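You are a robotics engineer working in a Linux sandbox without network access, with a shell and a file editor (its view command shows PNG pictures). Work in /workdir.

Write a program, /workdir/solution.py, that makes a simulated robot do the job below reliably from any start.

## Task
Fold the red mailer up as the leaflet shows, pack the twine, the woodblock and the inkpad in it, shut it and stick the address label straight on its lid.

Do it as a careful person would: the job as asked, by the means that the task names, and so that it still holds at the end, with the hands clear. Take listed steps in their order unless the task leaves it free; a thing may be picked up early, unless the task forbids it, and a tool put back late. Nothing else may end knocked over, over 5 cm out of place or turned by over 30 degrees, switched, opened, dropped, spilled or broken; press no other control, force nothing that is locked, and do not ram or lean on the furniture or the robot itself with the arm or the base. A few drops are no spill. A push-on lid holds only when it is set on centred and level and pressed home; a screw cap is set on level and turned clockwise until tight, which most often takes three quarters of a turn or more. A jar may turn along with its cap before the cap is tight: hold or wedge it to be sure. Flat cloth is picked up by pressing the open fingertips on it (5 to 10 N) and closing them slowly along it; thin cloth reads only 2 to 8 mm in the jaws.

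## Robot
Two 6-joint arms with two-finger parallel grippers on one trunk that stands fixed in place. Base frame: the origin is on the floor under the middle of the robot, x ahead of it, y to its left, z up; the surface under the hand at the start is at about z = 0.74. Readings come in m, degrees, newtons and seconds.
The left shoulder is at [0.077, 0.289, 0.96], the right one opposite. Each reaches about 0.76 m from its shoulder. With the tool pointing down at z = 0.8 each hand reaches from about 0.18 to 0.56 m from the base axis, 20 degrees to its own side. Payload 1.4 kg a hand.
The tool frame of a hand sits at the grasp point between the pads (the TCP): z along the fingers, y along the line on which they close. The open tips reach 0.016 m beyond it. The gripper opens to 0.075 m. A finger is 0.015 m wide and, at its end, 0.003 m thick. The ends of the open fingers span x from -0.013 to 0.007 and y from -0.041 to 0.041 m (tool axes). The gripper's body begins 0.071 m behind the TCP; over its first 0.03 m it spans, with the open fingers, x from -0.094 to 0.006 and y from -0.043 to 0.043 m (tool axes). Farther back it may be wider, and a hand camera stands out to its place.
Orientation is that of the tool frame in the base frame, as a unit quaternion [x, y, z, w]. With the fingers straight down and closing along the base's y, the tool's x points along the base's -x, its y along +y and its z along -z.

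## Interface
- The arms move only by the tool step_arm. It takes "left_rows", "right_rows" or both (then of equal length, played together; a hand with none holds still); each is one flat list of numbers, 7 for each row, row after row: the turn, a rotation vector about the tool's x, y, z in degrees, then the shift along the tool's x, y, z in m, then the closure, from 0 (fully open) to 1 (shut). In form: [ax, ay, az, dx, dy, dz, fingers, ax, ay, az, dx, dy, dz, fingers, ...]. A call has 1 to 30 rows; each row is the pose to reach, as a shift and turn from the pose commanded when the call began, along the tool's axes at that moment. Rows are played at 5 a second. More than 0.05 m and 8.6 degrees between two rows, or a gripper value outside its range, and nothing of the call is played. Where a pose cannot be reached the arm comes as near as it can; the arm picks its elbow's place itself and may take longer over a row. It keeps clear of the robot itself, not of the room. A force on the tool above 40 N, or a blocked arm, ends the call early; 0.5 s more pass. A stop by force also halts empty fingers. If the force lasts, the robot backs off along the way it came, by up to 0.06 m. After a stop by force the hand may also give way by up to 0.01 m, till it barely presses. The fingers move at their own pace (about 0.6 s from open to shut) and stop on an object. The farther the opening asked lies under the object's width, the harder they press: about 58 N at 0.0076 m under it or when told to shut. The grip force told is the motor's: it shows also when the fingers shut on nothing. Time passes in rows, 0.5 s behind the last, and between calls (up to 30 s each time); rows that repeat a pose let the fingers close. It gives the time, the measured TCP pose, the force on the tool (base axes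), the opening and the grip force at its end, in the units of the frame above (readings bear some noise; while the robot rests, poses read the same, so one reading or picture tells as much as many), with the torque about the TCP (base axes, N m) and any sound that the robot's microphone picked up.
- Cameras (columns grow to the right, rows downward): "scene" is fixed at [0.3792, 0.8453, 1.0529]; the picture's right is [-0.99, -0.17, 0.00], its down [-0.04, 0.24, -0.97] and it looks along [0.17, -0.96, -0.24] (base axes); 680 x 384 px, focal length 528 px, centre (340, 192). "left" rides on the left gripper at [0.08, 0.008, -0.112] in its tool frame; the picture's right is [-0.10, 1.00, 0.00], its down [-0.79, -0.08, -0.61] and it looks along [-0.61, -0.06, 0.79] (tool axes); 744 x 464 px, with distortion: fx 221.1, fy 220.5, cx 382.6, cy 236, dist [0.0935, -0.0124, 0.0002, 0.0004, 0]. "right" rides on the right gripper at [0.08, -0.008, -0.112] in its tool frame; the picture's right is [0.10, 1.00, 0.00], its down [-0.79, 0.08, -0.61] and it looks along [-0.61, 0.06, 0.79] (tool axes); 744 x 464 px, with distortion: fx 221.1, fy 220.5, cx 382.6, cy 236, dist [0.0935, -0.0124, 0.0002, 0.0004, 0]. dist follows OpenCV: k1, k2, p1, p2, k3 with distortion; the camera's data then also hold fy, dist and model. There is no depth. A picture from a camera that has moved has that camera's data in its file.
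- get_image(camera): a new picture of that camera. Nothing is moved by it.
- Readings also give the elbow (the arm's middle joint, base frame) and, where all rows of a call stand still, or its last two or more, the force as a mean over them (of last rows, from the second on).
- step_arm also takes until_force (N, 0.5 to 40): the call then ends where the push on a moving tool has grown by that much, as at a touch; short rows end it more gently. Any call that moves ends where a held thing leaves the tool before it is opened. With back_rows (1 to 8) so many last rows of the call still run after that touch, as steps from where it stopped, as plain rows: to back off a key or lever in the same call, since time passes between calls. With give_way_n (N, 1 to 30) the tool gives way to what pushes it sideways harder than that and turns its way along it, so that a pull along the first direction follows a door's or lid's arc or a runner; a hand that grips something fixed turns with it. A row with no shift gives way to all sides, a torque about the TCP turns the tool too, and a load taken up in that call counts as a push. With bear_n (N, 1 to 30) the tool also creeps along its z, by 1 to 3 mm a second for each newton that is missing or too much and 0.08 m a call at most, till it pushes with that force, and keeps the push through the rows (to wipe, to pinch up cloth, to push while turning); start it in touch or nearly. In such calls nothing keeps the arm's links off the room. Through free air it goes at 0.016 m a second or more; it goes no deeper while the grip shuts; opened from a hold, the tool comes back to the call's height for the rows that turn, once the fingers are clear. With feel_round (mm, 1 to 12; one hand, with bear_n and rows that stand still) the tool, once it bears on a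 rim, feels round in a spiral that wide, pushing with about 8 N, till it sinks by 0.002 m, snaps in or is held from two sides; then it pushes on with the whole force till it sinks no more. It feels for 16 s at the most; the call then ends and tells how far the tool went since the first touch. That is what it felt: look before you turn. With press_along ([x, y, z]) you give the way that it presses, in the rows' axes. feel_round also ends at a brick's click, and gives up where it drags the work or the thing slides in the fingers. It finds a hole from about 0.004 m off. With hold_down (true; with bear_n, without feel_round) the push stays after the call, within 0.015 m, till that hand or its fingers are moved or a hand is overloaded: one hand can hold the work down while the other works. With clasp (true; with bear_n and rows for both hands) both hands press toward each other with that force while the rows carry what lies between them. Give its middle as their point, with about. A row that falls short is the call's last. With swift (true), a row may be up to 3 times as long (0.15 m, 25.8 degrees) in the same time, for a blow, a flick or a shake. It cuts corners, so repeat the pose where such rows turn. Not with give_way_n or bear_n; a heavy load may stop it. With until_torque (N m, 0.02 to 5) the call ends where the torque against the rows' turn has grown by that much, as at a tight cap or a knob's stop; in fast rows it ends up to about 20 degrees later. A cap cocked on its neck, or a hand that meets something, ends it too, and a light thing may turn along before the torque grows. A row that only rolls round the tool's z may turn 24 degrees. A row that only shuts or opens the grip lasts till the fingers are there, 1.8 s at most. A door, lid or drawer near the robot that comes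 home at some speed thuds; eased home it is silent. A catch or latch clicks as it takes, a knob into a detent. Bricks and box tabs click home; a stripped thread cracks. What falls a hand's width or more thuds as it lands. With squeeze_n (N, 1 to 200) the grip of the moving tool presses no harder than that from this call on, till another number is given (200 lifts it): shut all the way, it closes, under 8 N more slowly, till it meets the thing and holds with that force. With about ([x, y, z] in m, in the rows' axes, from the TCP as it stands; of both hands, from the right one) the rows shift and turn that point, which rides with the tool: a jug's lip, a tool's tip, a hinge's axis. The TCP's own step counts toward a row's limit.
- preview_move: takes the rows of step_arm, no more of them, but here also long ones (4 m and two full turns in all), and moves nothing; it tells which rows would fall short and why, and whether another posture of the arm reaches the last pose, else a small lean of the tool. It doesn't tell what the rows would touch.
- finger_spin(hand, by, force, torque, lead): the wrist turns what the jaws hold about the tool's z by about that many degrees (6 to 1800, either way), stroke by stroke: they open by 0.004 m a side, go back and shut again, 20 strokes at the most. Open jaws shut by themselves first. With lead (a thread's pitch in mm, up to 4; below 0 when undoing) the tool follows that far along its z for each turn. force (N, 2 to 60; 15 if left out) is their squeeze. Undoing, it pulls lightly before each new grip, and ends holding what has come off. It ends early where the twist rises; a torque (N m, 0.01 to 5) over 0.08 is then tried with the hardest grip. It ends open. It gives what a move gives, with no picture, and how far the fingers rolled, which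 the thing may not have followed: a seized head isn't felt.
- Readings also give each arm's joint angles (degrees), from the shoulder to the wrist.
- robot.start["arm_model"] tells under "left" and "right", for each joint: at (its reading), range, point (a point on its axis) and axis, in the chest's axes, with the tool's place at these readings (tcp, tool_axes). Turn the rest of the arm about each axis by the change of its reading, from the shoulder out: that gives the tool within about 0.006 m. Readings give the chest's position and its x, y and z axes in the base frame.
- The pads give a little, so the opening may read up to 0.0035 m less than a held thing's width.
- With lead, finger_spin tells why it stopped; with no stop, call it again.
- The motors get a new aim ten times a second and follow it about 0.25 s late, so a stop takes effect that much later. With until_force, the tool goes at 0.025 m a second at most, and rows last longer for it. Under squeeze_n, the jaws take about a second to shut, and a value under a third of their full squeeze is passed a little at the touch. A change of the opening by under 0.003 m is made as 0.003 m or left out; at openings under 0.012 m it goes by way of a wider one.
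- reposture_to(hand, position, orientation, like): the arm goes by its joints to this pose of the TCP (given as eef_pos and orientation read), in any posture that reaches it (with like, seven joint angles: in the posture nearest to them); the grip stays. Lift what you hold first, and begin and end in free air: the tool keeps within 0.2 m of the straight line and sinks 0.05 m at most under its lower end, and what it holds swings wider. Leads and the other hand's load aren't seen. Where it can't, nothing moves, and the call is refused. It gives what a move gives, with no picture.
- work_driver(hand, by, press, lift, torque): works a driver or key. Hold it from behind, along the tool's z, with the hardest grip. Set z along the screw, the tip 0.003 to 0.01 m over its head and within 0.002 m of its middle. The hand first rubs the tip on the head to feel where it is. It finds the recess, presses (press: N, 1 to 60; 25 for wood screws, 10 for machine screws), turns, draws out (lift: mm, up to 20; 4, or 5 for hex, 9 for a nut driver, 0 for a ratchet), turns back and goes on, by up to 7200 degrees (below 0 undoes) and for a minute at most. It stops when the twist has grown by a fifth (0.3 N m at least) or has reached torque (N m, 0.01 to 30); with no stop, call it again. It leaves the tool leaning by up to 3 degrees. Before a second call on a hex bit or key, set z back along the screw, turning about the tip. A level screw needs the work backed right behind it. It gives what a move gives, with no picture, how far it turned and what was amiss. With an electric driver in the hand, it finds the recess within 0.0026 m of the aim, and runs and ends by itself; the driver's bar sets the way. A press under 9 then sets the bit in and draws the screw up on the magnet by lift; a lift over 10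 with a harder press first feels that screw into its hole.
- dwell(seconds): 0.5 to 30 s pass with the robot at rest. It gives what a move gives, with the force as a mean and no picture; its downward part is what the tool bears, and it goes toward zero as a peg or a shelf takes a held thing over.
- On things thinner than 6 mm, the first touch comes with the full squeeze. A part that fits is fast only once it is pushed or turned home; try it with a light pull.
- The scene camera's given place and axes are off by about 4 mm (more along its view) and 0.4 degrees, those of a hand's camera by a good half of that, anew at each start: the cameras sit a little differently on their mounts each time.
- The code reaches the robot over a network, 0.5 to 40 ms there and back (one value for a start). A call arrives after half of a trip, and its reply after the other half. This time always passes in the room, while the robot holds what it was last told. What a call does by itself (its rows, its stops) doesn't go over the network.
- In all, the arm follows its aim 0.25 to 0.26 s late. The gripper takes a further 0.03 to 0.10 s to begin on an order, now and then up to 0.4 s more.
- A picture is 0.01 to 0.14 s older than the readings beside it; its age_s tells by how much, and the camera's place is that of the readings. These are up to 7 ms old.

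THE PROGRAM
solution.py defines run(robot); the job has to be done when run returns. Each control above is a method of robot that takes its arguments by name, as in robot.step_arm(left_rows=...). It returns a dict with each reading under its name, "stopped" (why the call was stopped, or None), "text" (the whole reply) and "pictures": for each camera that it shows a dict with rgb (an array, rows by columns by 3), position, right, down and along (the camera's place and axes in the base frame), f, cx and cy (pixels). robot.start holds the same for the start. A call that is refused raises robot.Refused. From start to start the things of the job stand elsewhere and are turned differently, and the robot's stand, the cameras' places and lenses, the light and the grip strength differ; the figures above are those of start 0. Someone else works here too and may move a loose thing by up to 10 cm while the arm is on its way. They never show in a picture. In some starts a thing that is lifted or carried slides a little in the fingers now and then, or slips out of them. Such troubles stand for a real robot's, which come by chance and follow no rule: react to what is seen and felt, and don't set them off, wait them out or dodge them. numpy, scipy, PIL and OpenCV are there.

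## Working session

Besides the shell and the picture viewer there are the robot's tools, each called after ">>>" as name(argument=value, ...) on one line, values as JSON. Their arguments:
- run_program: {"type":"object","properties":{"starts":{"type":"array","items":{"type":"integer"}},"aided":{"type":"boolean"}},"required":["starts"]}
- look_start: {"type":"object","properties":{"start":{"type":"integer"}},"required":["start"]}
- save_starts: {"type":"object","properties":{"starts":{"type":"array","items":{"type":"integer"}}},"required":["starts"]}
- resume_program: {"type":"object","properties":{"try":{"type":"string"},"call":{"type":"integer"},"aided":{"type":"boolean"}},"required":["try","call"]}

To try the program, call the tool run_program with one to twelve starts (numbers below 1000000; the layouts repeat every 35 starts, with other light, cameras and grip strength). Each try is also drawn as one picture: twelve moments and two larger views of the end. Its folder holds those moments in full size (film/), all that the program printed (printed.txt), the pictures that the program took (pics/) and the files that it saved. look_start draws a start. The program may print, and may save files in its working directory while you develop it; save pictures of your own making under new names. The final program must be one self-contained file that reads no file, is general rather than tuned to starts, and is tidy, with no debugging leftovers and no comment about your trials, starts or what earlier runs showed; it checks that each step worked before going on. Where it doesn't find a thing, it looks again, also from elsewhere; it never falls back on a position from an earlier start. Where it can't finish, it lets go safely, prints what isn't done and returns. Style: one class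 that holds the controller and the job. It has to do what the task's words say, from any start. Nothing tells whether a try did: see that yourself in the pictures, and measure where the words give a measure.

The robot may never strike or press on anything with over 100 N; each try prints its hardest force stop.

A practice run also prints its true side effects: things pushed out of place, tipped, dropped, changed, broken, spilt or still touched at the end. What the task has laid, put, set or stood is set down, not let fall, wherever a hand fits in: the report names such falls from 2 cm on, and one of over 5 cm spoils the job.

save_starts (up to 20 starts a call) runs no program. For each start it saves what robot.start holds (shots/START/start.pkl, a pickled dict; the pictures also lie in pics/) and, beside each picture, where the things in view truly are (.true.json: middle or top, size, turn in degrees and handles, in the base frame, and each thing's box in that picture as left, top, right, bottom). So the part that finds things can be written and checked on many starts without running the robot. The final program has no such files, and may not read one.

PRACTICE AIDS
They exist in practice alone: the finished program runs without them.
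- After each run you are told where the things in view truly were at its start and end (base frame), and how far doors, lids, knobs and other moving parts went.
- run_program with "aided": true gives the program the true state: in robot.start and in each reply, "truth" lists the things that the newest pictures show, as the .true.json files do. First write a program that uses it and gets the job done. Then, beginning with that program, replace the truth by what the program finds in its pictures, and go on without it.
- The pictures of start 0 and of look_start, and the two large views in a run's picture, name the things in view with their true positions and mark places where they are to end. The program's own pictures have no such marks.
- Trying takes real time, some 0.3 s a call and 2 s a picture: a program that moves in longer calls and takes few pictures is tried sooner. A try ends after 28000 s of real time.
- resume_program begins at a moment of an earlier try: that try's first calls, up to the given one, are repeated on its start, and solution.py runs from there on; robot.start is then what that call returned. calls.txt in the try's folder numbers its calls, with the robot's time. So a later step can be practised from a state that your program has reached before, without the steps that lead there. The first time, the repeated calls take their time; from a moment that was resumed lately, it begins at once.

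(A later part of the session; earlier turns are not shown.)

View /workdir/view/scenes0.jpg

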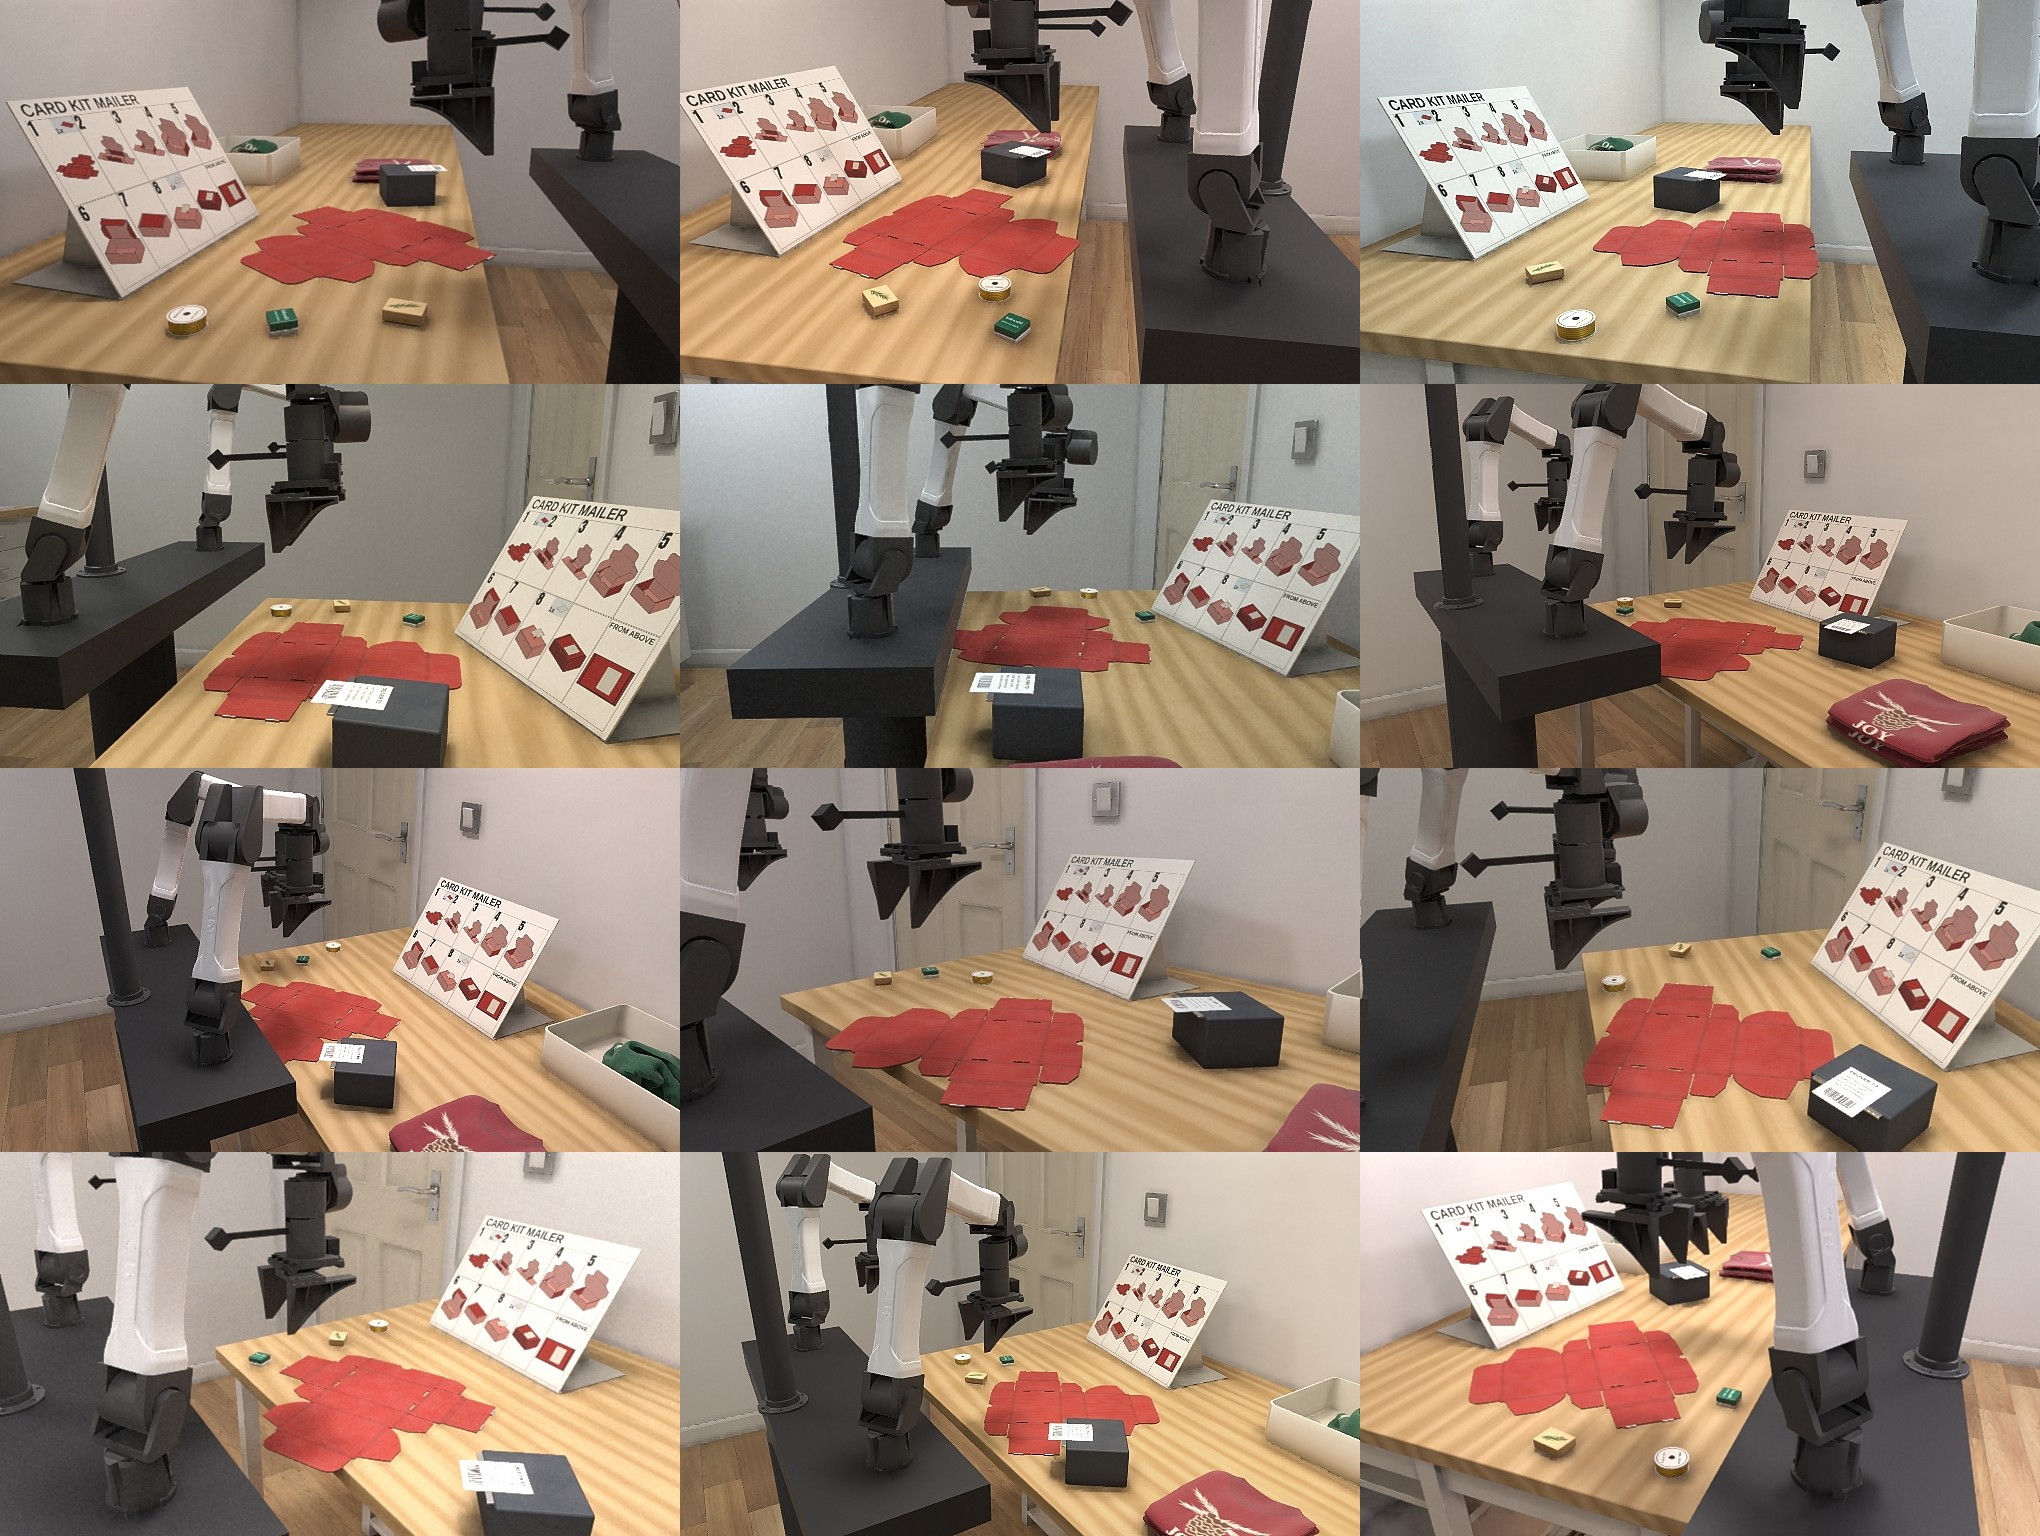

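View /workdir/view/scenes1.jpg

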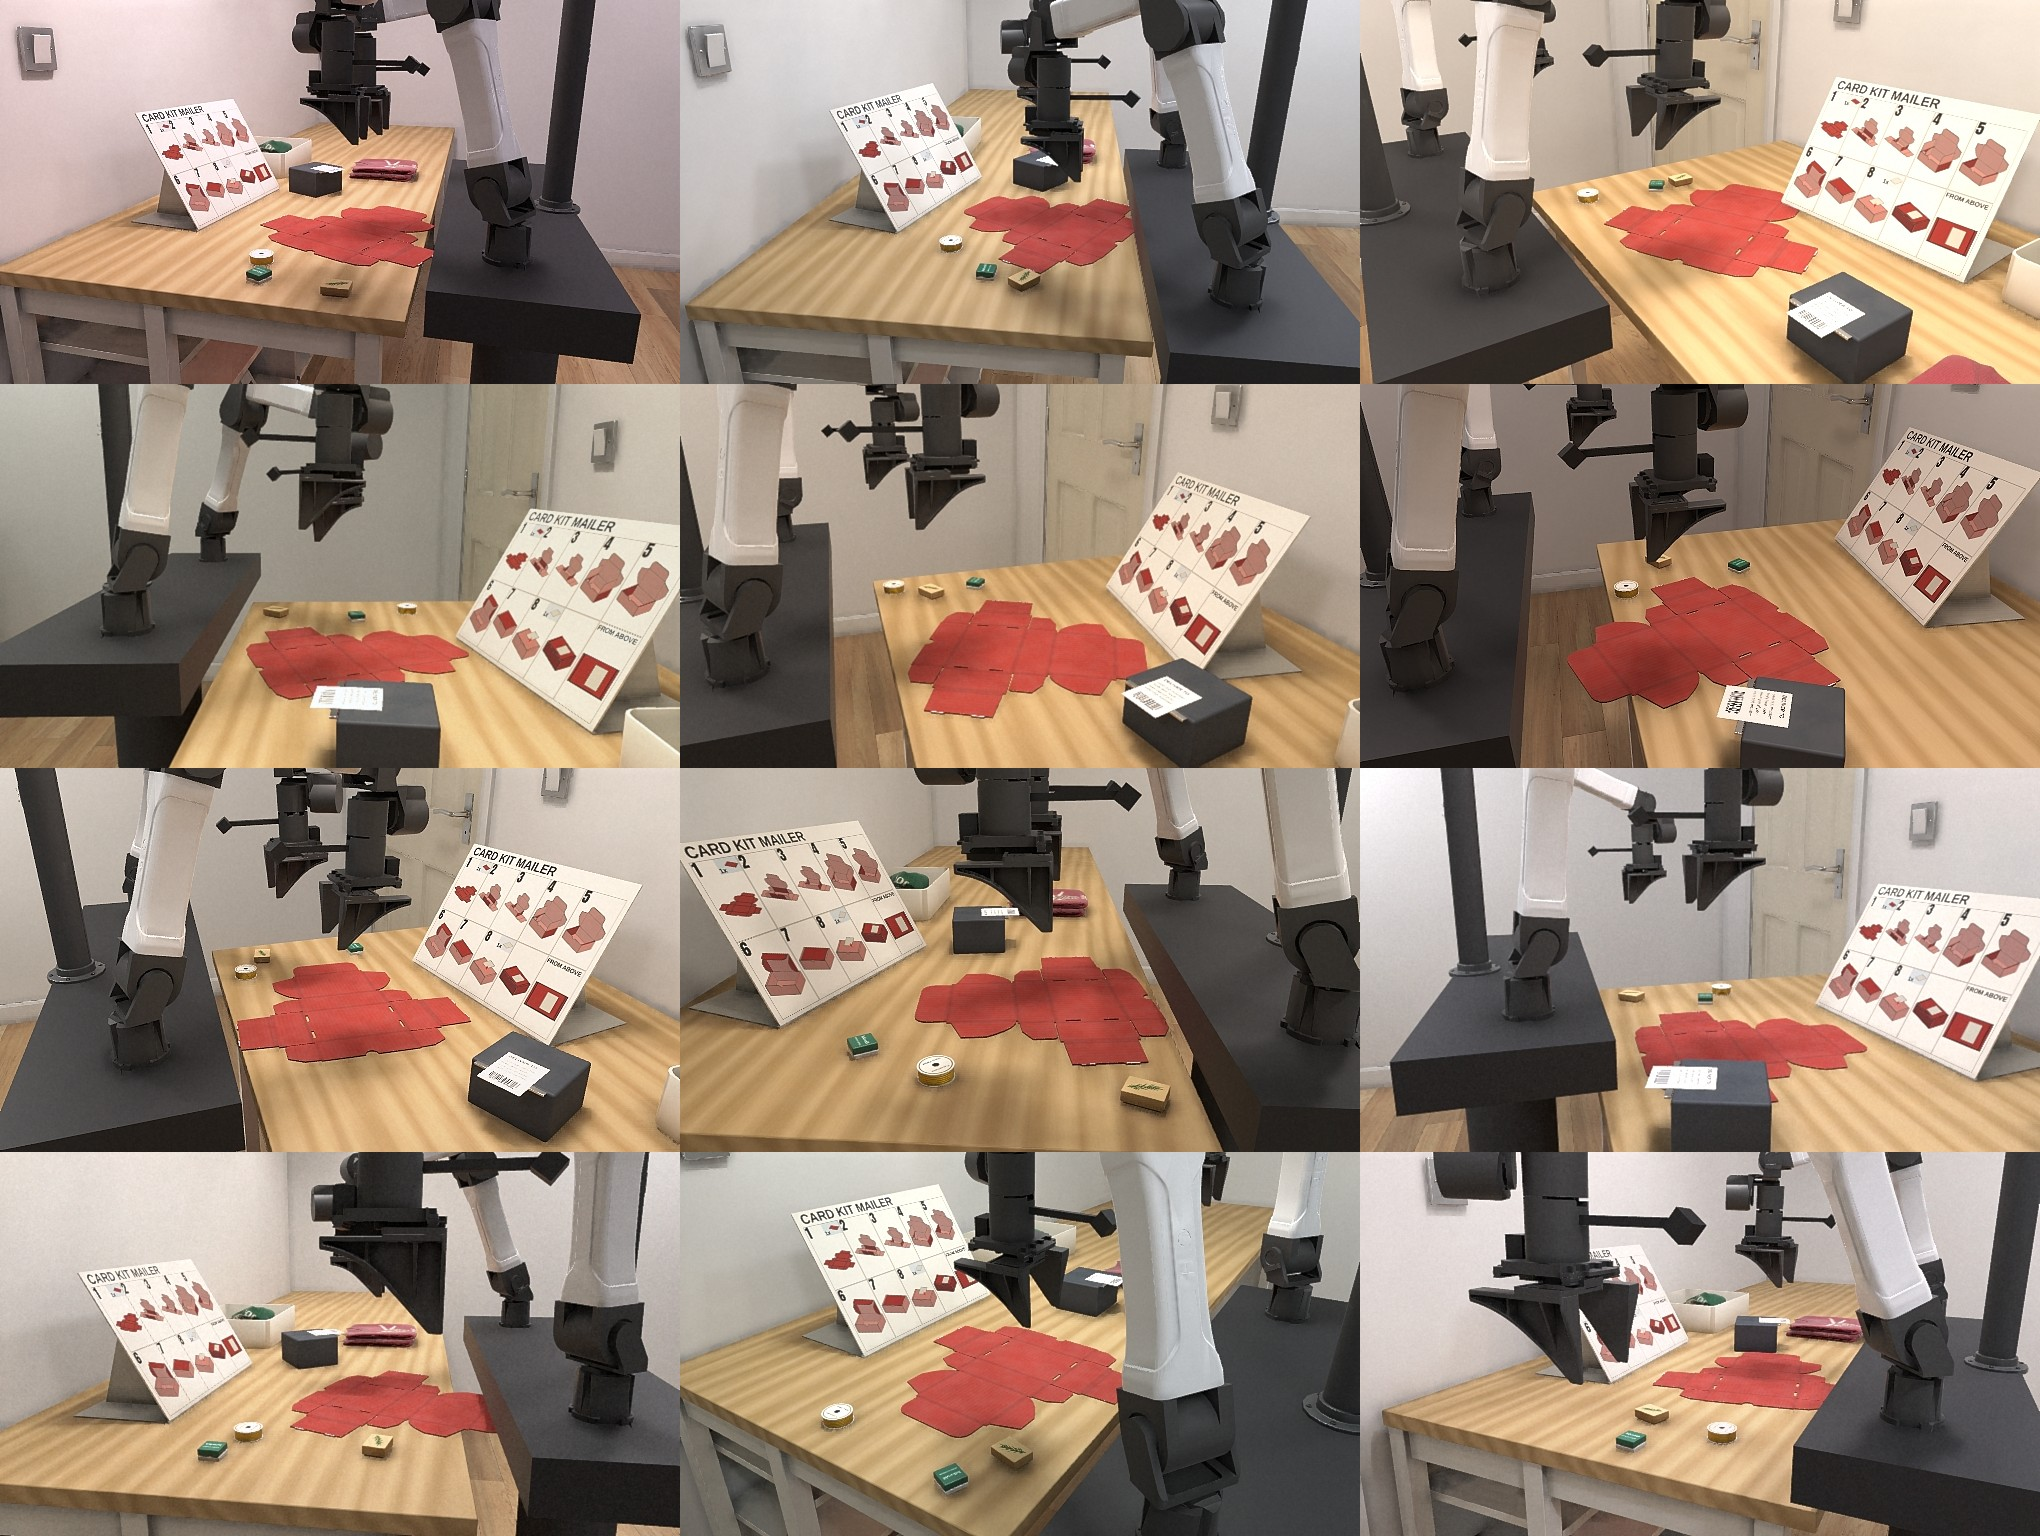

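View /workdir/view/scenes2.jpg

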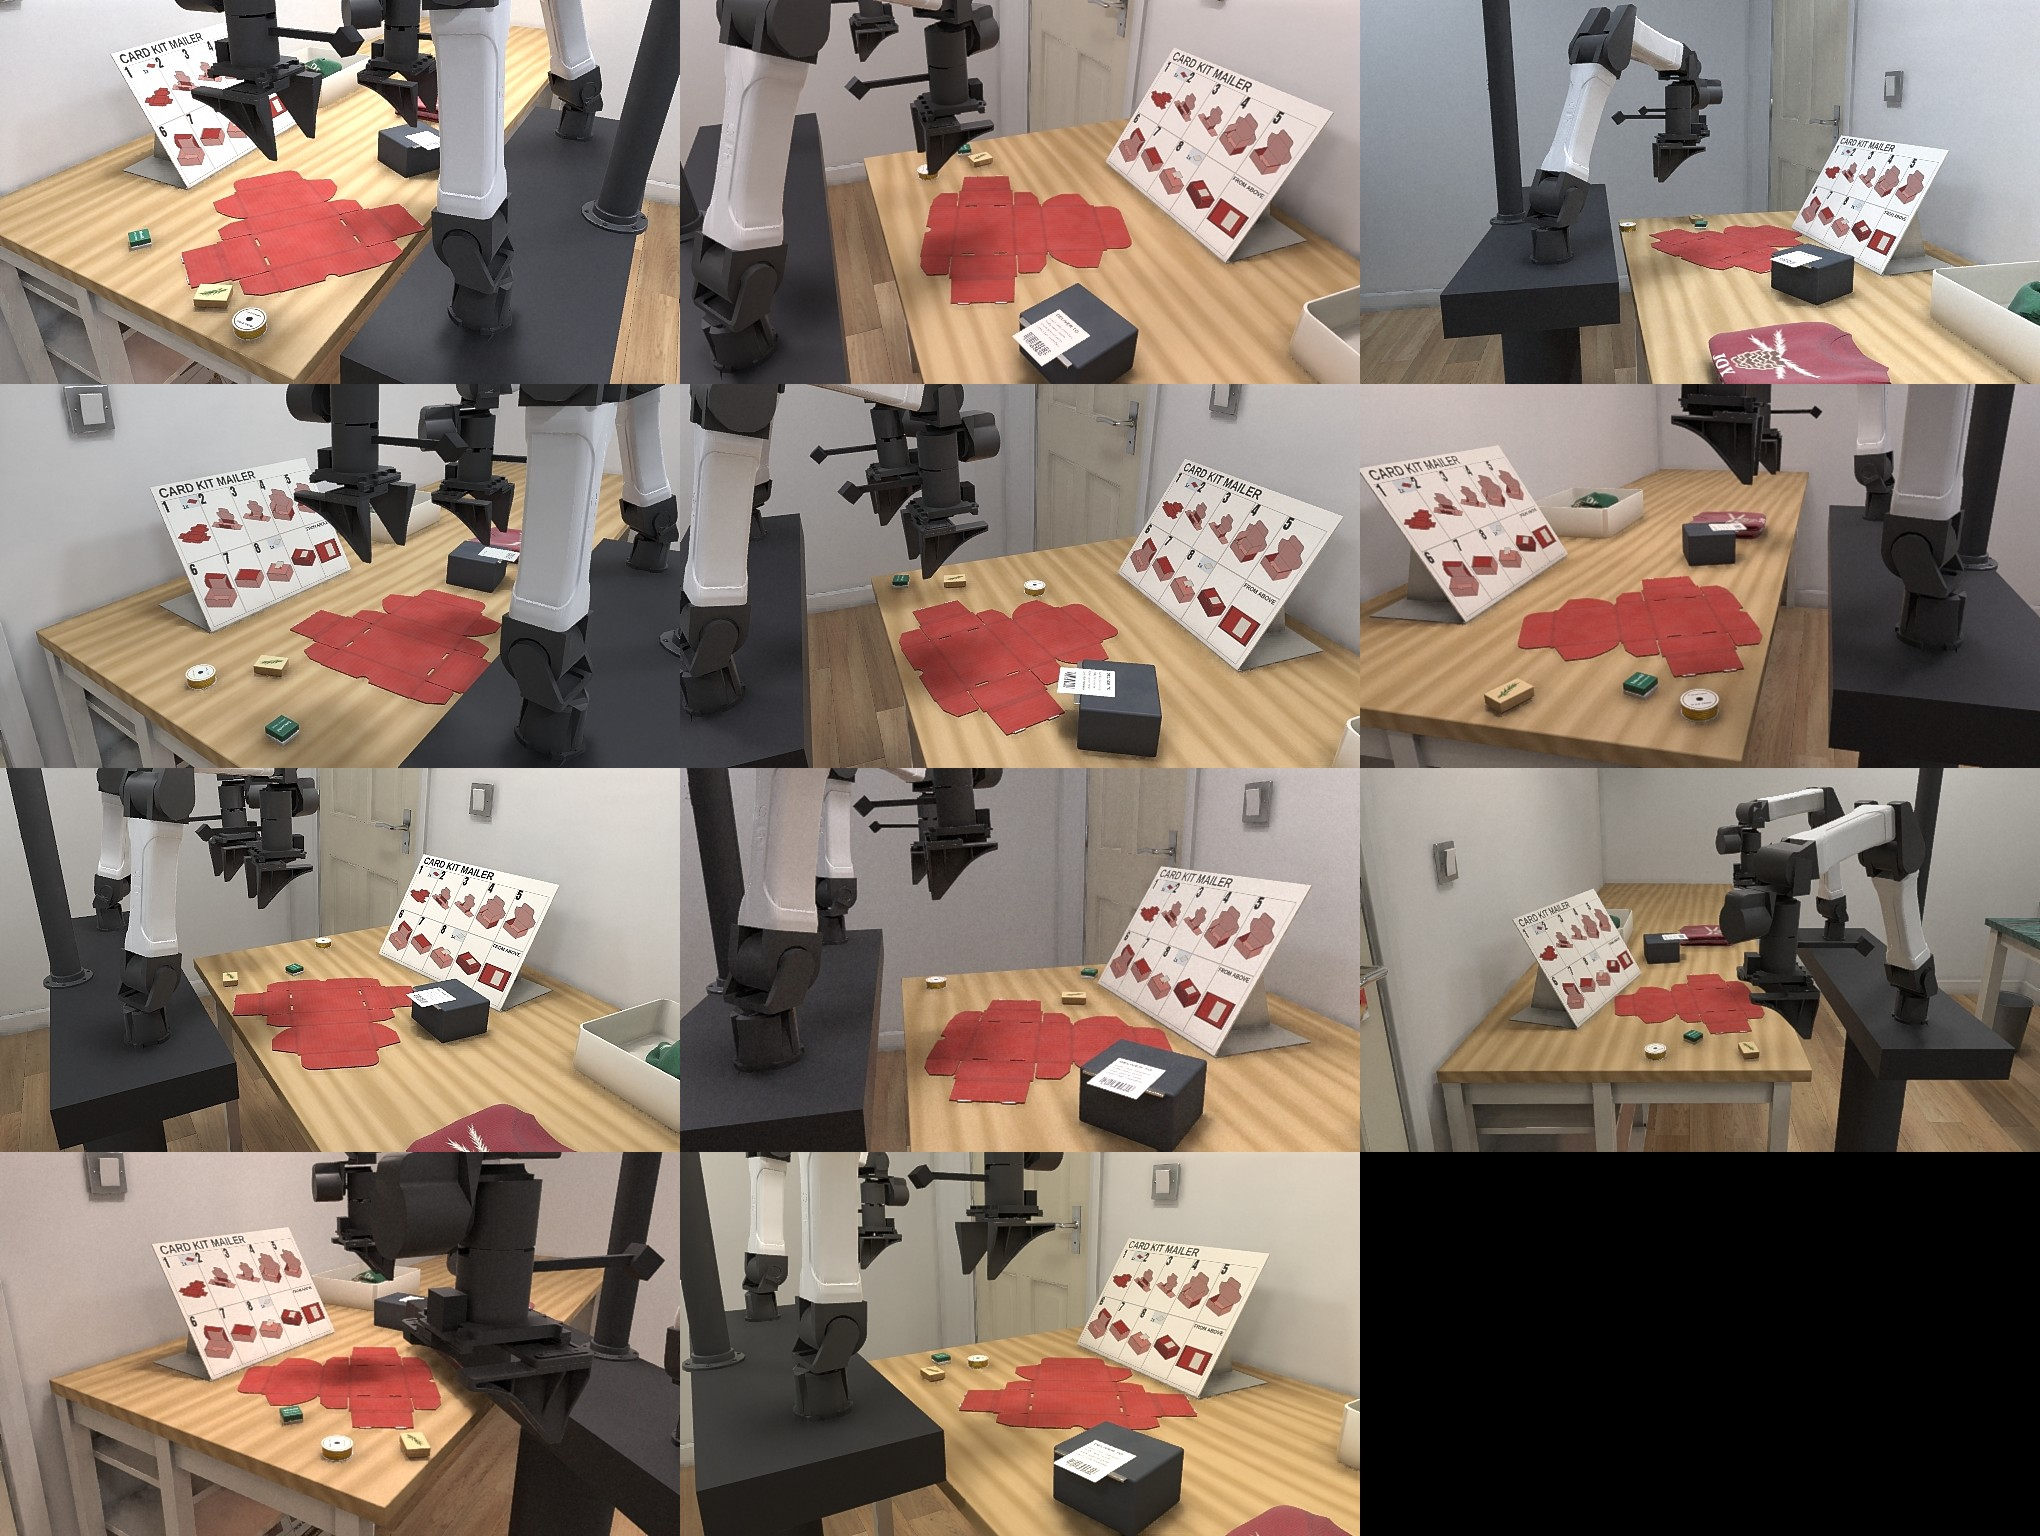

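```bash
cd /workdir; cat > tools/summ.py <<'E'
import json,pickle
import numpy as np
P={}
for s in range(35):
    T={}
    for c in ['scene','right','left']:
        d=json.load(open(f'shots/{s}/pics/000_{c}.true.json'))
        for t in d['things']: T[t['name']]=t
    st=pickle.load(open(f'shots/{s}/start.pkl','rb'))
    f=lambda n: '%s %5.2f %5.2f %4d'%(n[:3],*T[n]['centre'][:2],T[n]['yaw']) if n in T else n+' none'
    print('%2d'%s,'|'.join(f(n) for n in ['red mailer','twine','woodblock','inkpad','address label']),T['red mailer']['centre'][2],T['red mailer']['size'],np.round(st['pictures']['scene']['position'],2))
    m=T['red mailer']; a=np.radians(m['yaw']); R=np.array([[np.cos(a),np.sin(a)],[-np.sin(a),np.cos(a)]]); c=np.array(m['centre'][:2])
    for n,t in T.items():
        if 'moves' in t:
            P.setdefault(n,[]).append(np.r_[R@(t['centre'][:2]-c),R@(t['pivot'][:2]-c),R@t['axis'][:2],R@(t['handles'][0][:2]-c) if 'handles' in t else [0,0],t['now'],t['shut_open'],t['centre'][2],t['pivot'][2]])
np.set_printoptions(precision=4,suppress=True,linewidth=200)
for n in sorted(P): print(n,len(P[n]),np.mean(P[n],0),np.max(np.array(P[n])[:,8]))
E
python3 tools/summ.py
```

```text
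 0 red  0.47 -0.10  -37|twi  0.67  0.29   90|woo  0.41  0.23  170|ink  0.56  0.28  117|add  0.40 -0.37  -76 0.741 [0.176, 0.113, 0.003] [0.38 0.85 1.05]
 1 red  0.52 -0.02   70|twi  0.35  0.20 -174|woo  0.51  0.26  132|ink  0.31  0.29  155|add  0.38 -0.31 -119 0.741 [0.176, 0.113, 0.003] [0.21 0.87 1.15]
 2 red  0.36 -0.05  -87|twi  0.53  0.30   71|woo  0.65  0.16 -138|ink  0.42  0.22  -46|add  0.48 -0.29 -107 0.741 [0.176, 0.113, 0.003] [0.27 0.84 1.06]
 3 red  0.36 -0.12  -93|twi  0.27  0.15 -117|woo  0.40  0.21  101|ink  0.56  0.12   58|add  0.49 -0.40  -98 0.741 [0.176, 0.113, 0.003] [ 0.54 -0.95  1.07]
 4 red  0.32 -0.04  -15|twi  0.48  0.33 -108|woo  0.35  0.34 -159|ink  0.57  0.11  -79|add  0.25 -0.39  -96 0.741 [0.176, 0.113, 0.003] [ 0.24 -1.02  1.1 ]
 5 red  0.47 -0.14  129|twi  0.43  0.23  -64|woo  0.54  0.14  140|ink  0.38  0.13  113|add  0.59 -0.44  -78 0.741 [0.176, 0.113, 0.003] [-0.23 -1.12  1.12]
 6 red  0.38 -0.02  124|twi  0.59  0.32  -79|woo  0.35  0.27   63|ink  0.46  0.26 -124|add  0.30 -0.33 -124 0.741 [0.176, 0.113, 0.003] [-0.09 -1.1   1.38]
 7 red  0.52 -0.20   38|twi  0.71  0.09  -27|woo  0.55  0.24   62|ink  0.65  0.21   66|add  0.68 -0.42 -129 0.741 [0.176, 0.113, 0.003] [-0.   -0.77  1.06]
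 8 red  0.47 -0.07 -114|twi  0.41  0.15  -34|woo  0.57  0.28 -128|ink  0.77  0.21  106|add  0.65 -0.36  -66 0.741 [0.176, 0.113, 0.003] [ 0.32 -0.83  1.23]
 9 red  0.55 -0.07  115|twi  0.73  0.19  -88|woo  0.60  0.17   47|ink  0.40  0.17  -62|add  0.44 -0.44 -129 0.741 [0.176, 0.113, 0.003] [-0.01 -0.79  1.22]
10 red  0.48 -0.07 -125|twi  0.46  0.28   -7|woo  0.43  0.14  -48|ink  0.56  0.20   75|add  0.40 -0.32 -127 0.741 [0.176, 0.113, 0.003] [-0.14 -1.01  1.3 ]
11 red  0.48 -0.04  -52|twi  0.27  0.21  -70|woo  0.45  0.23  -10|ink  0.25  0.02   88|add  0.50 -0.40 -128 0.741 [0.176, 0.113, 0.003] [0.03 0.74 1.2 ]
12 red  0.38 -0.04  157|twi  0.50  0.13 -179|woo  0.33  0.23    2|ink  0.48  0.21  -24|add  0.51 -0.40 -116 0.741 [0.176, 0.113, 0.003] [0.13 1.04 1.14]
13 red  0.29 -0.14 -119|twi  0.54 -0.02 -108|woo  0.37  0.11   52|ink  0.44  0.08  -92|add  0.35 -0.44 -123 0.741 [0.176, 0.113, 0.003] [0.27 0.95 1.24]
14 red  0.48 -0.16  -60|twi  0.35  0.14   -9|woo  0.58  0.11  179|ink  0.51  0.10  143|add  0.41 -0.54  -88 0.741 [0.176, 0.113, 0.003] [-0.03 -0.93  1.22]
15 red  0.33 -0.11  -71|twi  0.54  0.23    7|woo  0.22  0.21  -35|ink  0.41  0.17 -168|add  0.36 -0.44  -98 0.741 [0.176, 0.113, 0.003] [ 0.32 -1.01  1.07]
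16 red  0.42 -0.11 -118|twi  0.29  0.22   23|woo  0.37  0.16  -63|ink  0.47  0.18 -129|add  0.56 -0.45  -78 0.741 [0.176, 0.113, 0.003] [ 0.2  -0.93  1.18]
17 red  0.49 -0.11  107|twi  0.34  0.07  -17|woo  0.42  0.19  118|ink  0.58  0.11 -151|add  0.43 -0.41 -119 0.741 [0.176, 0.113, 0.003] [ 0.24 -0.86  1.22]
18 red  0.41 -0.10   -5|twi  0.26  0.17  -22|woo  0.31  0.25   77|ink  0.53  0.23  -88|add  0.52 -0.43  -65 0.741 [0.176, 0.113, 0.003] [ 0.11 -0.91  1.22]
19 red  0.28 -0.03  -83|twi  0.47  0.23   43|woo  0.22  0.26  157|ink  0.59  0.17  124|add  0.44 -0.32  -82 0.741 [0.176, 0.113, 0.003] [0.33 0.8  1.11]
20 red  0.34 -0.21  -93|twi  0.48  0.13 -164|woo  0.26  0.13  -42|ink  0.42  0.07  165|add  0.24 -0.47 -110 0.741 [0.176, 0.113, 0.003] [ 0.09 -1.03  1.08]
21 red  0.37 -0.09   70|twi  0.55  0.15 -103|woo  0.33  0.17   78|ink  0.58  0.23  177|add  0.52 -0.39  -55 0.741 [0.176, 0.113, 0.003] [0.27 0.93 1.07]
22 red  0.47 -0.12   -4|twi  0.61  0.22    1|woo  0.33  0.16  -15|ink  0.36  0.24   68|add  0.46 -0.44  -90 0.741 [0.176, 0.113, 0.003] [-0.01  0.66  1.21]
23 red  0.37 -0.07 -170|twi  0.34  0.20  -93|woo  0.48  0.18  -18|ink  0.45  0.29  175|add  0.44 -0.41  -72 0.741 [0.176, 0.113, 0.003] [0.04 0.93 1.08]
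24 red  0.41  0.14 -126|twi  0.35  0.36 -175|woo  0.44  0.34   27|ink  0.65  0.29  146|add  0.33 -0.22 -119 0.741 [0.176, 0.113, 0.003] [-0.04  0.77  1.27]
25 red  0.44  0.00 -109|twi  0.38  0.25 -106|woo  0.51  0.27    9|ink  0.49  0.34  -96|add  0.41 -0.37  -74 0.741 [0.176, 0.113, 0.003] [ 0.2  -0.81  1.31]
26 red  0.42  0.08  -61|twi  0.22  0.31  142|woo  0.43  0.37   90|ink  0.43  0.29  -20|add  0.51 -0.26  -63 0.741 [0.176, 0.113, 0.003] [ 0.14 -1.17  1.13]
27 red  0.38  0.08 -177|twi  0.58  0.36  -31|woo  0.51  0.27   25|ink  0.39  0.37   90|add  0.35 -0.31  -83 0.741 [0.176, 0.113, 0.003] [-0.03  0.76  1.21]
28 red  0.44 -0.16  -82|twi  0.63  0.04  131|woo  0.48  0.13  166|ink  0.36  0.18 -108|add  0.54 -0.39 -119 0.741 [0.176, 0.113, 0.003] [ 0.23 -0.94  1.29]
29 red  0.41  0.03  -65|twi  0.32  0.32 -155|woo  0.56  0.35 -114|ink  0.40  0.29 -105|add  0.40 -0.34  -68 0.741 [0.176, 0.113, 0.003] [0.18 0.87 1.12]
30 red  0.47 -0.10  160|twi  0.61  0.22  -46|woo  0.30  0.09 -105|ink  0.46  0.08  -74|add  0.60 -0.32  -93 0.741 [0.176, 0.113, 0.003] [ 0.   -1.08  1.29]
31 red  0.37 -0.04 -108|twi  0.28  0.30  108|woo  0.55  0.12  161|ink  0.64  0.29  -36|add  0.45 -0.35  -50 0.741 [0.176, 0.113, 0.003] [ 0.2  -0.86  1.09]
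32 red  0.44 -0.08  -82|twi  0.58  0.24 -139|woo  0.38  0.23  100|ink  0.50  0.16 -128|add  0.56 -0.47  -79 0.741 [0.176, 0.113, 0.003] [0.51 1.28 1.31]
33 red  0.28 -0.24 -103|twi  0.42  0.03   81|woo  0.30  0.05   85|ink  0.48 -0.09 -172|add  0.08 -0.59 -140 0.741 [0.176, 0.113, 0.003] [0.56 0.72 1.14]
34 red  0.52 -0.22  -36|twi  0.47  0.08 -114|woo  0.34  0.05   92|ink  0.40  0.14 -178|add  0.32 -0.52  -77 0.741 [0.176, 0.113, 0.003] [-0.05 -0.95  1.12]
red mailer back wall 33 [-0.0002  0.0856 -0.0002  0.0564  1.0006  0.0014  0.      0.      0.     90.      0.      0.741   0.741 ] -0.0
red mailer front wall 23 [ 0.     -0.0852 -0.     -0.0566 -1.0003 -0.0021  0.      0.      0.     90.      0.      0.741   0.741 ] 0.0
red mailer left back ear 21 [-0.1102  0.0838 -0.0851  0.0859 -0.002   1.001  -0.1297  0.0799  0.     90.      0.      0.741   0.741 ] 0.0
red mailer left front ear 23 [-0.1096 -0.0845 -0.0848 -0.0864 -0.0028  1.0005 -0.1292 -0.0806  0.     90.      0.      0.741   0.741 ] -0.0
red mailer left inner wall 17 [-0.1818 -0.0005 -0.1532 -0.0004 -0.0019  1.001  -0.2024 -0.0004  0.     90.      0.      0.741   0.741 ] 0.0
red mailer left lid wing 16 [-0.0985  0.17   -0.0773  0.1676 -0.0016  1.0011 -0.1183  0.1818  0.     90.      0.      0.741   0.741 ] 0.0
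red mailer left outer wall 28 [-0.1176 -0.0004 -0.0884 -0.0002 -0.0026  1.0005  0.      0.      0.     90.      0.      0.741   0.741 ] -0.0
red mailer left wall top 20 [-0.15   -0.0004 -0.1463 -0.0004 -0.0019  1.0006  0.      0.      0.     90.      0.      0.741   0.741 ] 0.0
red mailer lid 16 [-0.0004  0.1694 -0.0004  0.1142  1.0015  0.0014  0.      0.      0.     90.      0.      0.741   0.741 ] -0.0
red mailer right back ear 22 [ 0.1096  0.0843  0.0846  0.0863  0.001  -1.0004  0.1291  0.0804  0.     90.      0.      0.741   0.741 ] 0.0
red mailer right front ear 23 [ 0.1097 -0.0841  0.0849 -0.0862  0.0009 -1.0001  0.1293 -0.0802  0.     90.      0.      0.741   0.741 ] -0.0
red mailer right inner wall 18 [ 0.1814  0.0003  0.1529  0.0003  0.0009 -1.0002  0.2024  0.0003  0.     90.      0.      0.741   0.741 ] 0.0
red mailer right lid wing 18 [ 0.0979  0.1704  0.0767  0.1678  0.0011 -1.001   0.1176  0.1822  0.     90.      0.      0.741   0.741 ] 0.0
red mailer right outer wall 27 [ 0.1173  0.0001  0.0881 -0.      0.0011 -1.0002  0.      0.      0.     90.      0.      0.741   0.741 ] -0.0
red mailer right wall top 24 [ 0.1497  0.0002  0.1462  0.0002  0.001  -1.0004  0.      0.      0.     90.      0.      0.741   0.741 ] 0.0
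red mailer tuck flap 12 [-0.0004  0.2494 -0.0005  0.2241  1.0015  0.0017 -0.0004  0.2672  0.     90.      0.      0.741   0.741 ] -0.0
```

```bash
cd /workdir; cat > solution.py <<'E'
import numpy as np, time, os, sys
from scipy.spatial.transform import Rotation as Rot, Slerp
DOWN=np.diag([-1.,1,-1])
class C:
    def __init__(s,r):
        s.r=r; s.p={h:np.array(r.start[h+'_eef_pos'])+[0,0,0.0045] for h in('left','right')}
        s.R={h:DOWN.copy() for h in s.p}; s.g={h:0 for h in s.p}
    def go(s,h,p,R,g=None,v=0.03,**k):
        p=np.array(p); g=s.g[h] if g is None else g
        rv=Rot.from_matrix(s.R[h].T@R).as_rotvec(degrees=True); d=s.R[h].T@(p-s.p[h])
        n=int(max(np.linalg.norm(d)/v,np.linalg.norm(rv)/8))+1
        rows=[]
        for i in range(1,n+1): rows+=list(rv*i/n)+list(d*i/n)+[g]
        t=time.time()
        o=s.r.step_arm(**{h+'_rows':[float(x) for x in rows]},**k)
        s.p[h]=p;s.R[h]=R;s.g[h]=g
        print('GO',h,p,'dt',time.time()-t,list(o.keys()),list(o['pictures'].keys())); print(o['text'])
        return o
def run(r):
    c=C(r)
    print([x for x in dir(r) if not x.startswith('_')])
    print(len(r.start.get('truth',[])))
    Ry=lambda a: Rot.from_euler('y',a,degrees=True).as_matrix()
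    Rz=lambda a: Rot.from_euler('z',a,degrees=True).as_matrix()
    c.go('left',[0.3,0.4,0.98],DOWN)
    c.go('right',[0.55,-0.05,1.0],Ry(-20)@DOWN)
    t=time.time();o=r.get_image(camera='right');print(time.time()-t,o.keys(),o['text'],o.get('truth'))
    c.go('right',[0.62,-0.1,1.02],Ry(-50)@DOWN)
    r.get_image(camera='right')
    c.go('right',[0.68,-0.17,1.04],Ry(-55)@DOWN)
    r.get_image(camera='right')
    c.go('right',[0.68,-0.03,1.04],Ry(-55)@DOWN)
    r.get_image(camera='right')
    r.get_image(camera='scene')
    c.go('right',[0.47,-0.05,0.86],Ry(-5)@DOWN)
    r.get_image(camera='right')
    o=r.preview_move(right_rows=[0,0,0,-0.3,0,0,0]); print(o)
    o=r.reposture_to(hand='right',position=[0.4,-0.05,0.8],orientation=[0,1,0,0]); print(o['text'])
    c.p['right']=np.array([0.4,-0.05,0.8]);c.R['right']=DOWN
    c.go('right',[0.4,-0.05,0.8],DOWN,g=1)
    r.get_image(camera='right')
    o=c.go('right',[0.4,-0.05,0.73],DOWN,v=0.005,until_force=4)
    print(o.get('truth'))
    r.get_image(camera='right');r.get_image(camera='scene')
    print(r.dwell(seconds=1)['text'])
E
```

```text
(no output)
```

>>> run_program(starts=[2], aided=true)

```text
start 2: the program ran to its end; ended at 17 s after 20 calls; force stops 0; side effects: none; picture: runs/003_start2/film.png
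truly, at the start (base frame, m): red mailer middle [0.356, -0.052, 0.741], turned -87.0 degrees; twine middle [0.532, 0.299, 0.749], turned 71.0 degrees; red mailer inside top [0.36, -0.052, 0.743], turned -87.0 degrees; woodblock middle [0.648, 0.156, 0.749], turned -138.0 degrees; inkpad middle [0.417, 0.219, 0.749], turned -46.0 degrees; address label middle [0.485, -0.29, 0.815], turned -107.0 degrees; red mailer front wall middle [0.271, -0.056, 0.741], turned to 0.0 degrees (shut 90.0, open 0.0); red mailer right front ear middle [0.278, -0.166, 0.741], turned to -0.0 degrees (shut 90.0, open 0.0); red mailer right outer wall middle [0.362, -0.169, 0.741], turned to -0.0 degrees (shut 90.0, open 0.0); red mailer right wall top middle [0.364, -0.202, 0.741], turned to 0.0 degrees (shut 90.0, open 0.0); red mailer back wall middle [0.442, -0.048, 0.741], turned to -0.0 degrees (shut 90.0, open 0.0); red mailer right inner wall middle [0.365, -0.233, 0.741], turned to 0.0 degrees (shut 90.0, open 0.0); red mailer right back ear middle [0.446, -0.157, 0.741], turned to 0.0 degrees (shut 90.0, open 0.0); red mailer left front ear middle [0.267, 0.054, 0.741], turned to -0.0 degrees (shut 90.0, open 0.0); red mailer left outer wall middle [0.351, 0.066, 0.741], turned to -0.0 degrees (shut 90.0, open 0.0); red mailer left inner wall middle [0.347, 0.13, 0.741], turned to 0.0 degrees (shut 90.0, open 0.0)
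truly, at the end (base frame, m): red mailer middle [0.356, -0.052, 0.741], turned -87.0 degrees; twine middle [0.532, 0.299, 0.749], turned 71.0 degrees; red mailer inside top [0.36, -0.052, 0.743], turned -87.0 degrees; woodblock middle [0.648, 0.156, 0.749], turned -138.0 degrees; inkpad middle [0.417, 0.219, 0.749], turned -46.0 degrees; address label middle [0.485, -0.29, 0.815], turned -107.0 degrees; red mailer back wall middle [0.442, -0.048, 0.741], turned to -0.0 degrees (shut 90.0, open 0.0); red mailer right back ear middle [0.446, -0.157, 0.741], turned to 0.0 degrees (shut 90.0, open 0.0); red mailer left back ear middle [0.435, 0.062, 0.741], turned to 0.0 degrees (shut 90.0, open 0.0); red mailer right outer wall middle [0.362, -0.169, 0.741], turned to -0.0 degrees (shut 90.0, open 0.0); red mailer lid middle [0.526, -0.043, 0.741], turned to -0.0 degrees (shut 90.0, open 0.0); red mailer left outer wall middle [0.351, 0.066, 0.741], turned to -0.0 degrees (shut 90.0, open 0.0); red mailer front wall middle [0.271, -0.056, 0.741], turned to 0.0 degrees (shut 90.0, open 0.0); red mailer right wall top middle [0.364, -0.202, 0.741], turned to 0.0 degrees (shut 90.0, open 0.0); red mailer right lid wing middle [0.531, -0.141, 0.741], turned to 0.0 degrees (shut 90.0, open 0.0); red mailer left wall top middle [0.349, 0.098, 0.741], turned to 0.0 degrees (shut 90.0, open 0.0)
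truly, parts that move: red mailer front wall turns from 90 (shut) to 0 (open) degrees: 0 at the start, 0 to 0 on the way, 0 at the end; red mailer right front ear turns from 90 (shut) to 0 (open) degrees: -0 at the start, -0 to -0 on the way, -0 at the end; red mailer right outer wall turns from 90 (shut) to 0 (open) degrees: -0 at the start, -0 to -0 on the way, -0 at the end; red mailer right wall top turns from 90 (shut) to 0 (open) degrees: 0 at the start, 0 to 0 on the way, 0 at the end; red mailer back wall turns from 90 (shut) to 0 (open) degrees: -0 at the start, -0 to -0 on the way, -0 at the end; red mailer right inner wall turns from 90 (shut) to 0 (open) degrees: 0 at the start, 0 to 0 on the way, 0 at the end; red mailer right back ear turns from 90 (shut) to 0 (open) degrees: 0 at the start, 0 to 0 on the way, 0 at the end; red mailer left front ear turns from 90 (shut) to 0 (open) degrees: -0 at the start, -0 to -0 on the way, -0 at the end
443, -0.177, 0.741]], 'moves': 'turns', 'axis': [-1.0, -0.05, 0.0], 'pivot': [0.447, -0.132, 0.741], 'now': 0.0, 'shut_open': [90.0, 0.0]}, {'name': 'red mailer left back ear', 'centre': [0.435, 0.062, 0.741], 'handles': [[0.43, 0.081, 0.741]], 'moves': 'turns', 'axis': [1.0, 0.05, 0.0], 'pivot': [0.438, 0.037, 0.741], 'now': 0.0, 'shut_open': [90.0, 0.0]}, {'name': 'red mailer right outer wall', 'centre': [0.362, -0.169, 0.741], 'moves': 'turns', 'axis': [-1.0, -0.05, 0.0], 'pivot': [0.361, -0.14, 0.741], 'now': -0.0, 'shut_open': [90.0, 0.0]}, {'name': 'red mailer lid', 'centre': [0.526, -0.043, 0.741], 'moves': 'turns', 'axis': [0.05, -1.0, 0.0], 'pivot': [0.471, -0.046, 0.741], 'now': -0.0, 'shut_open': [90.0, 0.0]}, {'name': 'red mailer left outer wall', 'centre': [0.351, 0.066, 0.741], 'moves': 'turns', 'axis': [1.0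, 0.05, 0.0], 'pivot': [0.352, 0.036, 0.741], 'now': -0.0, 'shut_open': [90.0, 0.0]}, {'name': 'red mailer front wall', 'centre': [0.271, -0.056, 0.741], 'moves': 'turns', 'axis': [-0.05, 1.0, 0.0], 'pivot': [0.3, -0.055, 0.741], 'now': 0.0, 'shut_open': [90.0, 0.0]}, {'name': 'red mailer right wall top', 'centre': [0.364, -0.202, 0.741], 'moves': 'turns', 'axis': [-1.0, -0.05, 0.0], 'pivot': [0.364, -0.198, 0.741], 'now': 0.0, 'shut_open': [90.0, 0.0]}, {'name': 'red mailer right lid wing', 'centre': [0.531, -0.141, 0.741], 'handles': [[0.544, -0.161, 0.741]], 'moves': 'turns', 'axis': [-1.0, -0.05, 0.0], 'pivot': [0.528, -0.12, 0.741], 'now': 0.0, 'shut_open': [90.0, 0.0]}, {'name': 'red mailer left wall top', 'centre': [0.349, 0.098, 0.741], 'moves': 'turns', 'axis': [1.0, 0.05, 0.0], 'pivot': [0.349, 0.094, 0.741], 'now': 0.0, 'shut_open': [90.0, 0.0]}]
time_s: 17.1
left_eef_pos: [0.2997, 0.4005, 0.976]
left_orientation: [-0.001, 1.0, 0.004, -0.004]
left_contact_force: [-0.2, -0.6, -0.3]
left_mean force: [-0.25, 0.08, -0.16]
left_moment: [0.01, -0.02, 0.01]
left_finger_gap: 0.075
left_grip_force: 0.1
left_joint angles: [-19.2, 6.5, 0.0, 98.7, 75.1, 90.6, -19.1]
left_elbow: [0.107, 0.3159, 1.2218]
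right_eef_pos: [0.4003, -0.05, 0.7714]
right_orientation: [0.001, 1.0, 0.0, -0.001]
right_contact_force: [-1.5, -1.7, -1.0]
right_mean force: [-1.15, -0.9, -0.09]
right_moment: [-0.04, -0.02, 0.03]
right_finger_gap: 0.0
right_grip_force: 38.9
right_joint angles: [33.1, 52.9, 0.0, 76.2, 51.0, 90.0, 33.1]
right_elbow: [0.2529, -0.174, 1.1189]
chest position: [-0.0, -0.0001, 0.9601]
chest axes: [[1.0, 0.0, 0.0], [0.0, 1.0, 0.0], [0.0, 0.0, 1.0]]
```

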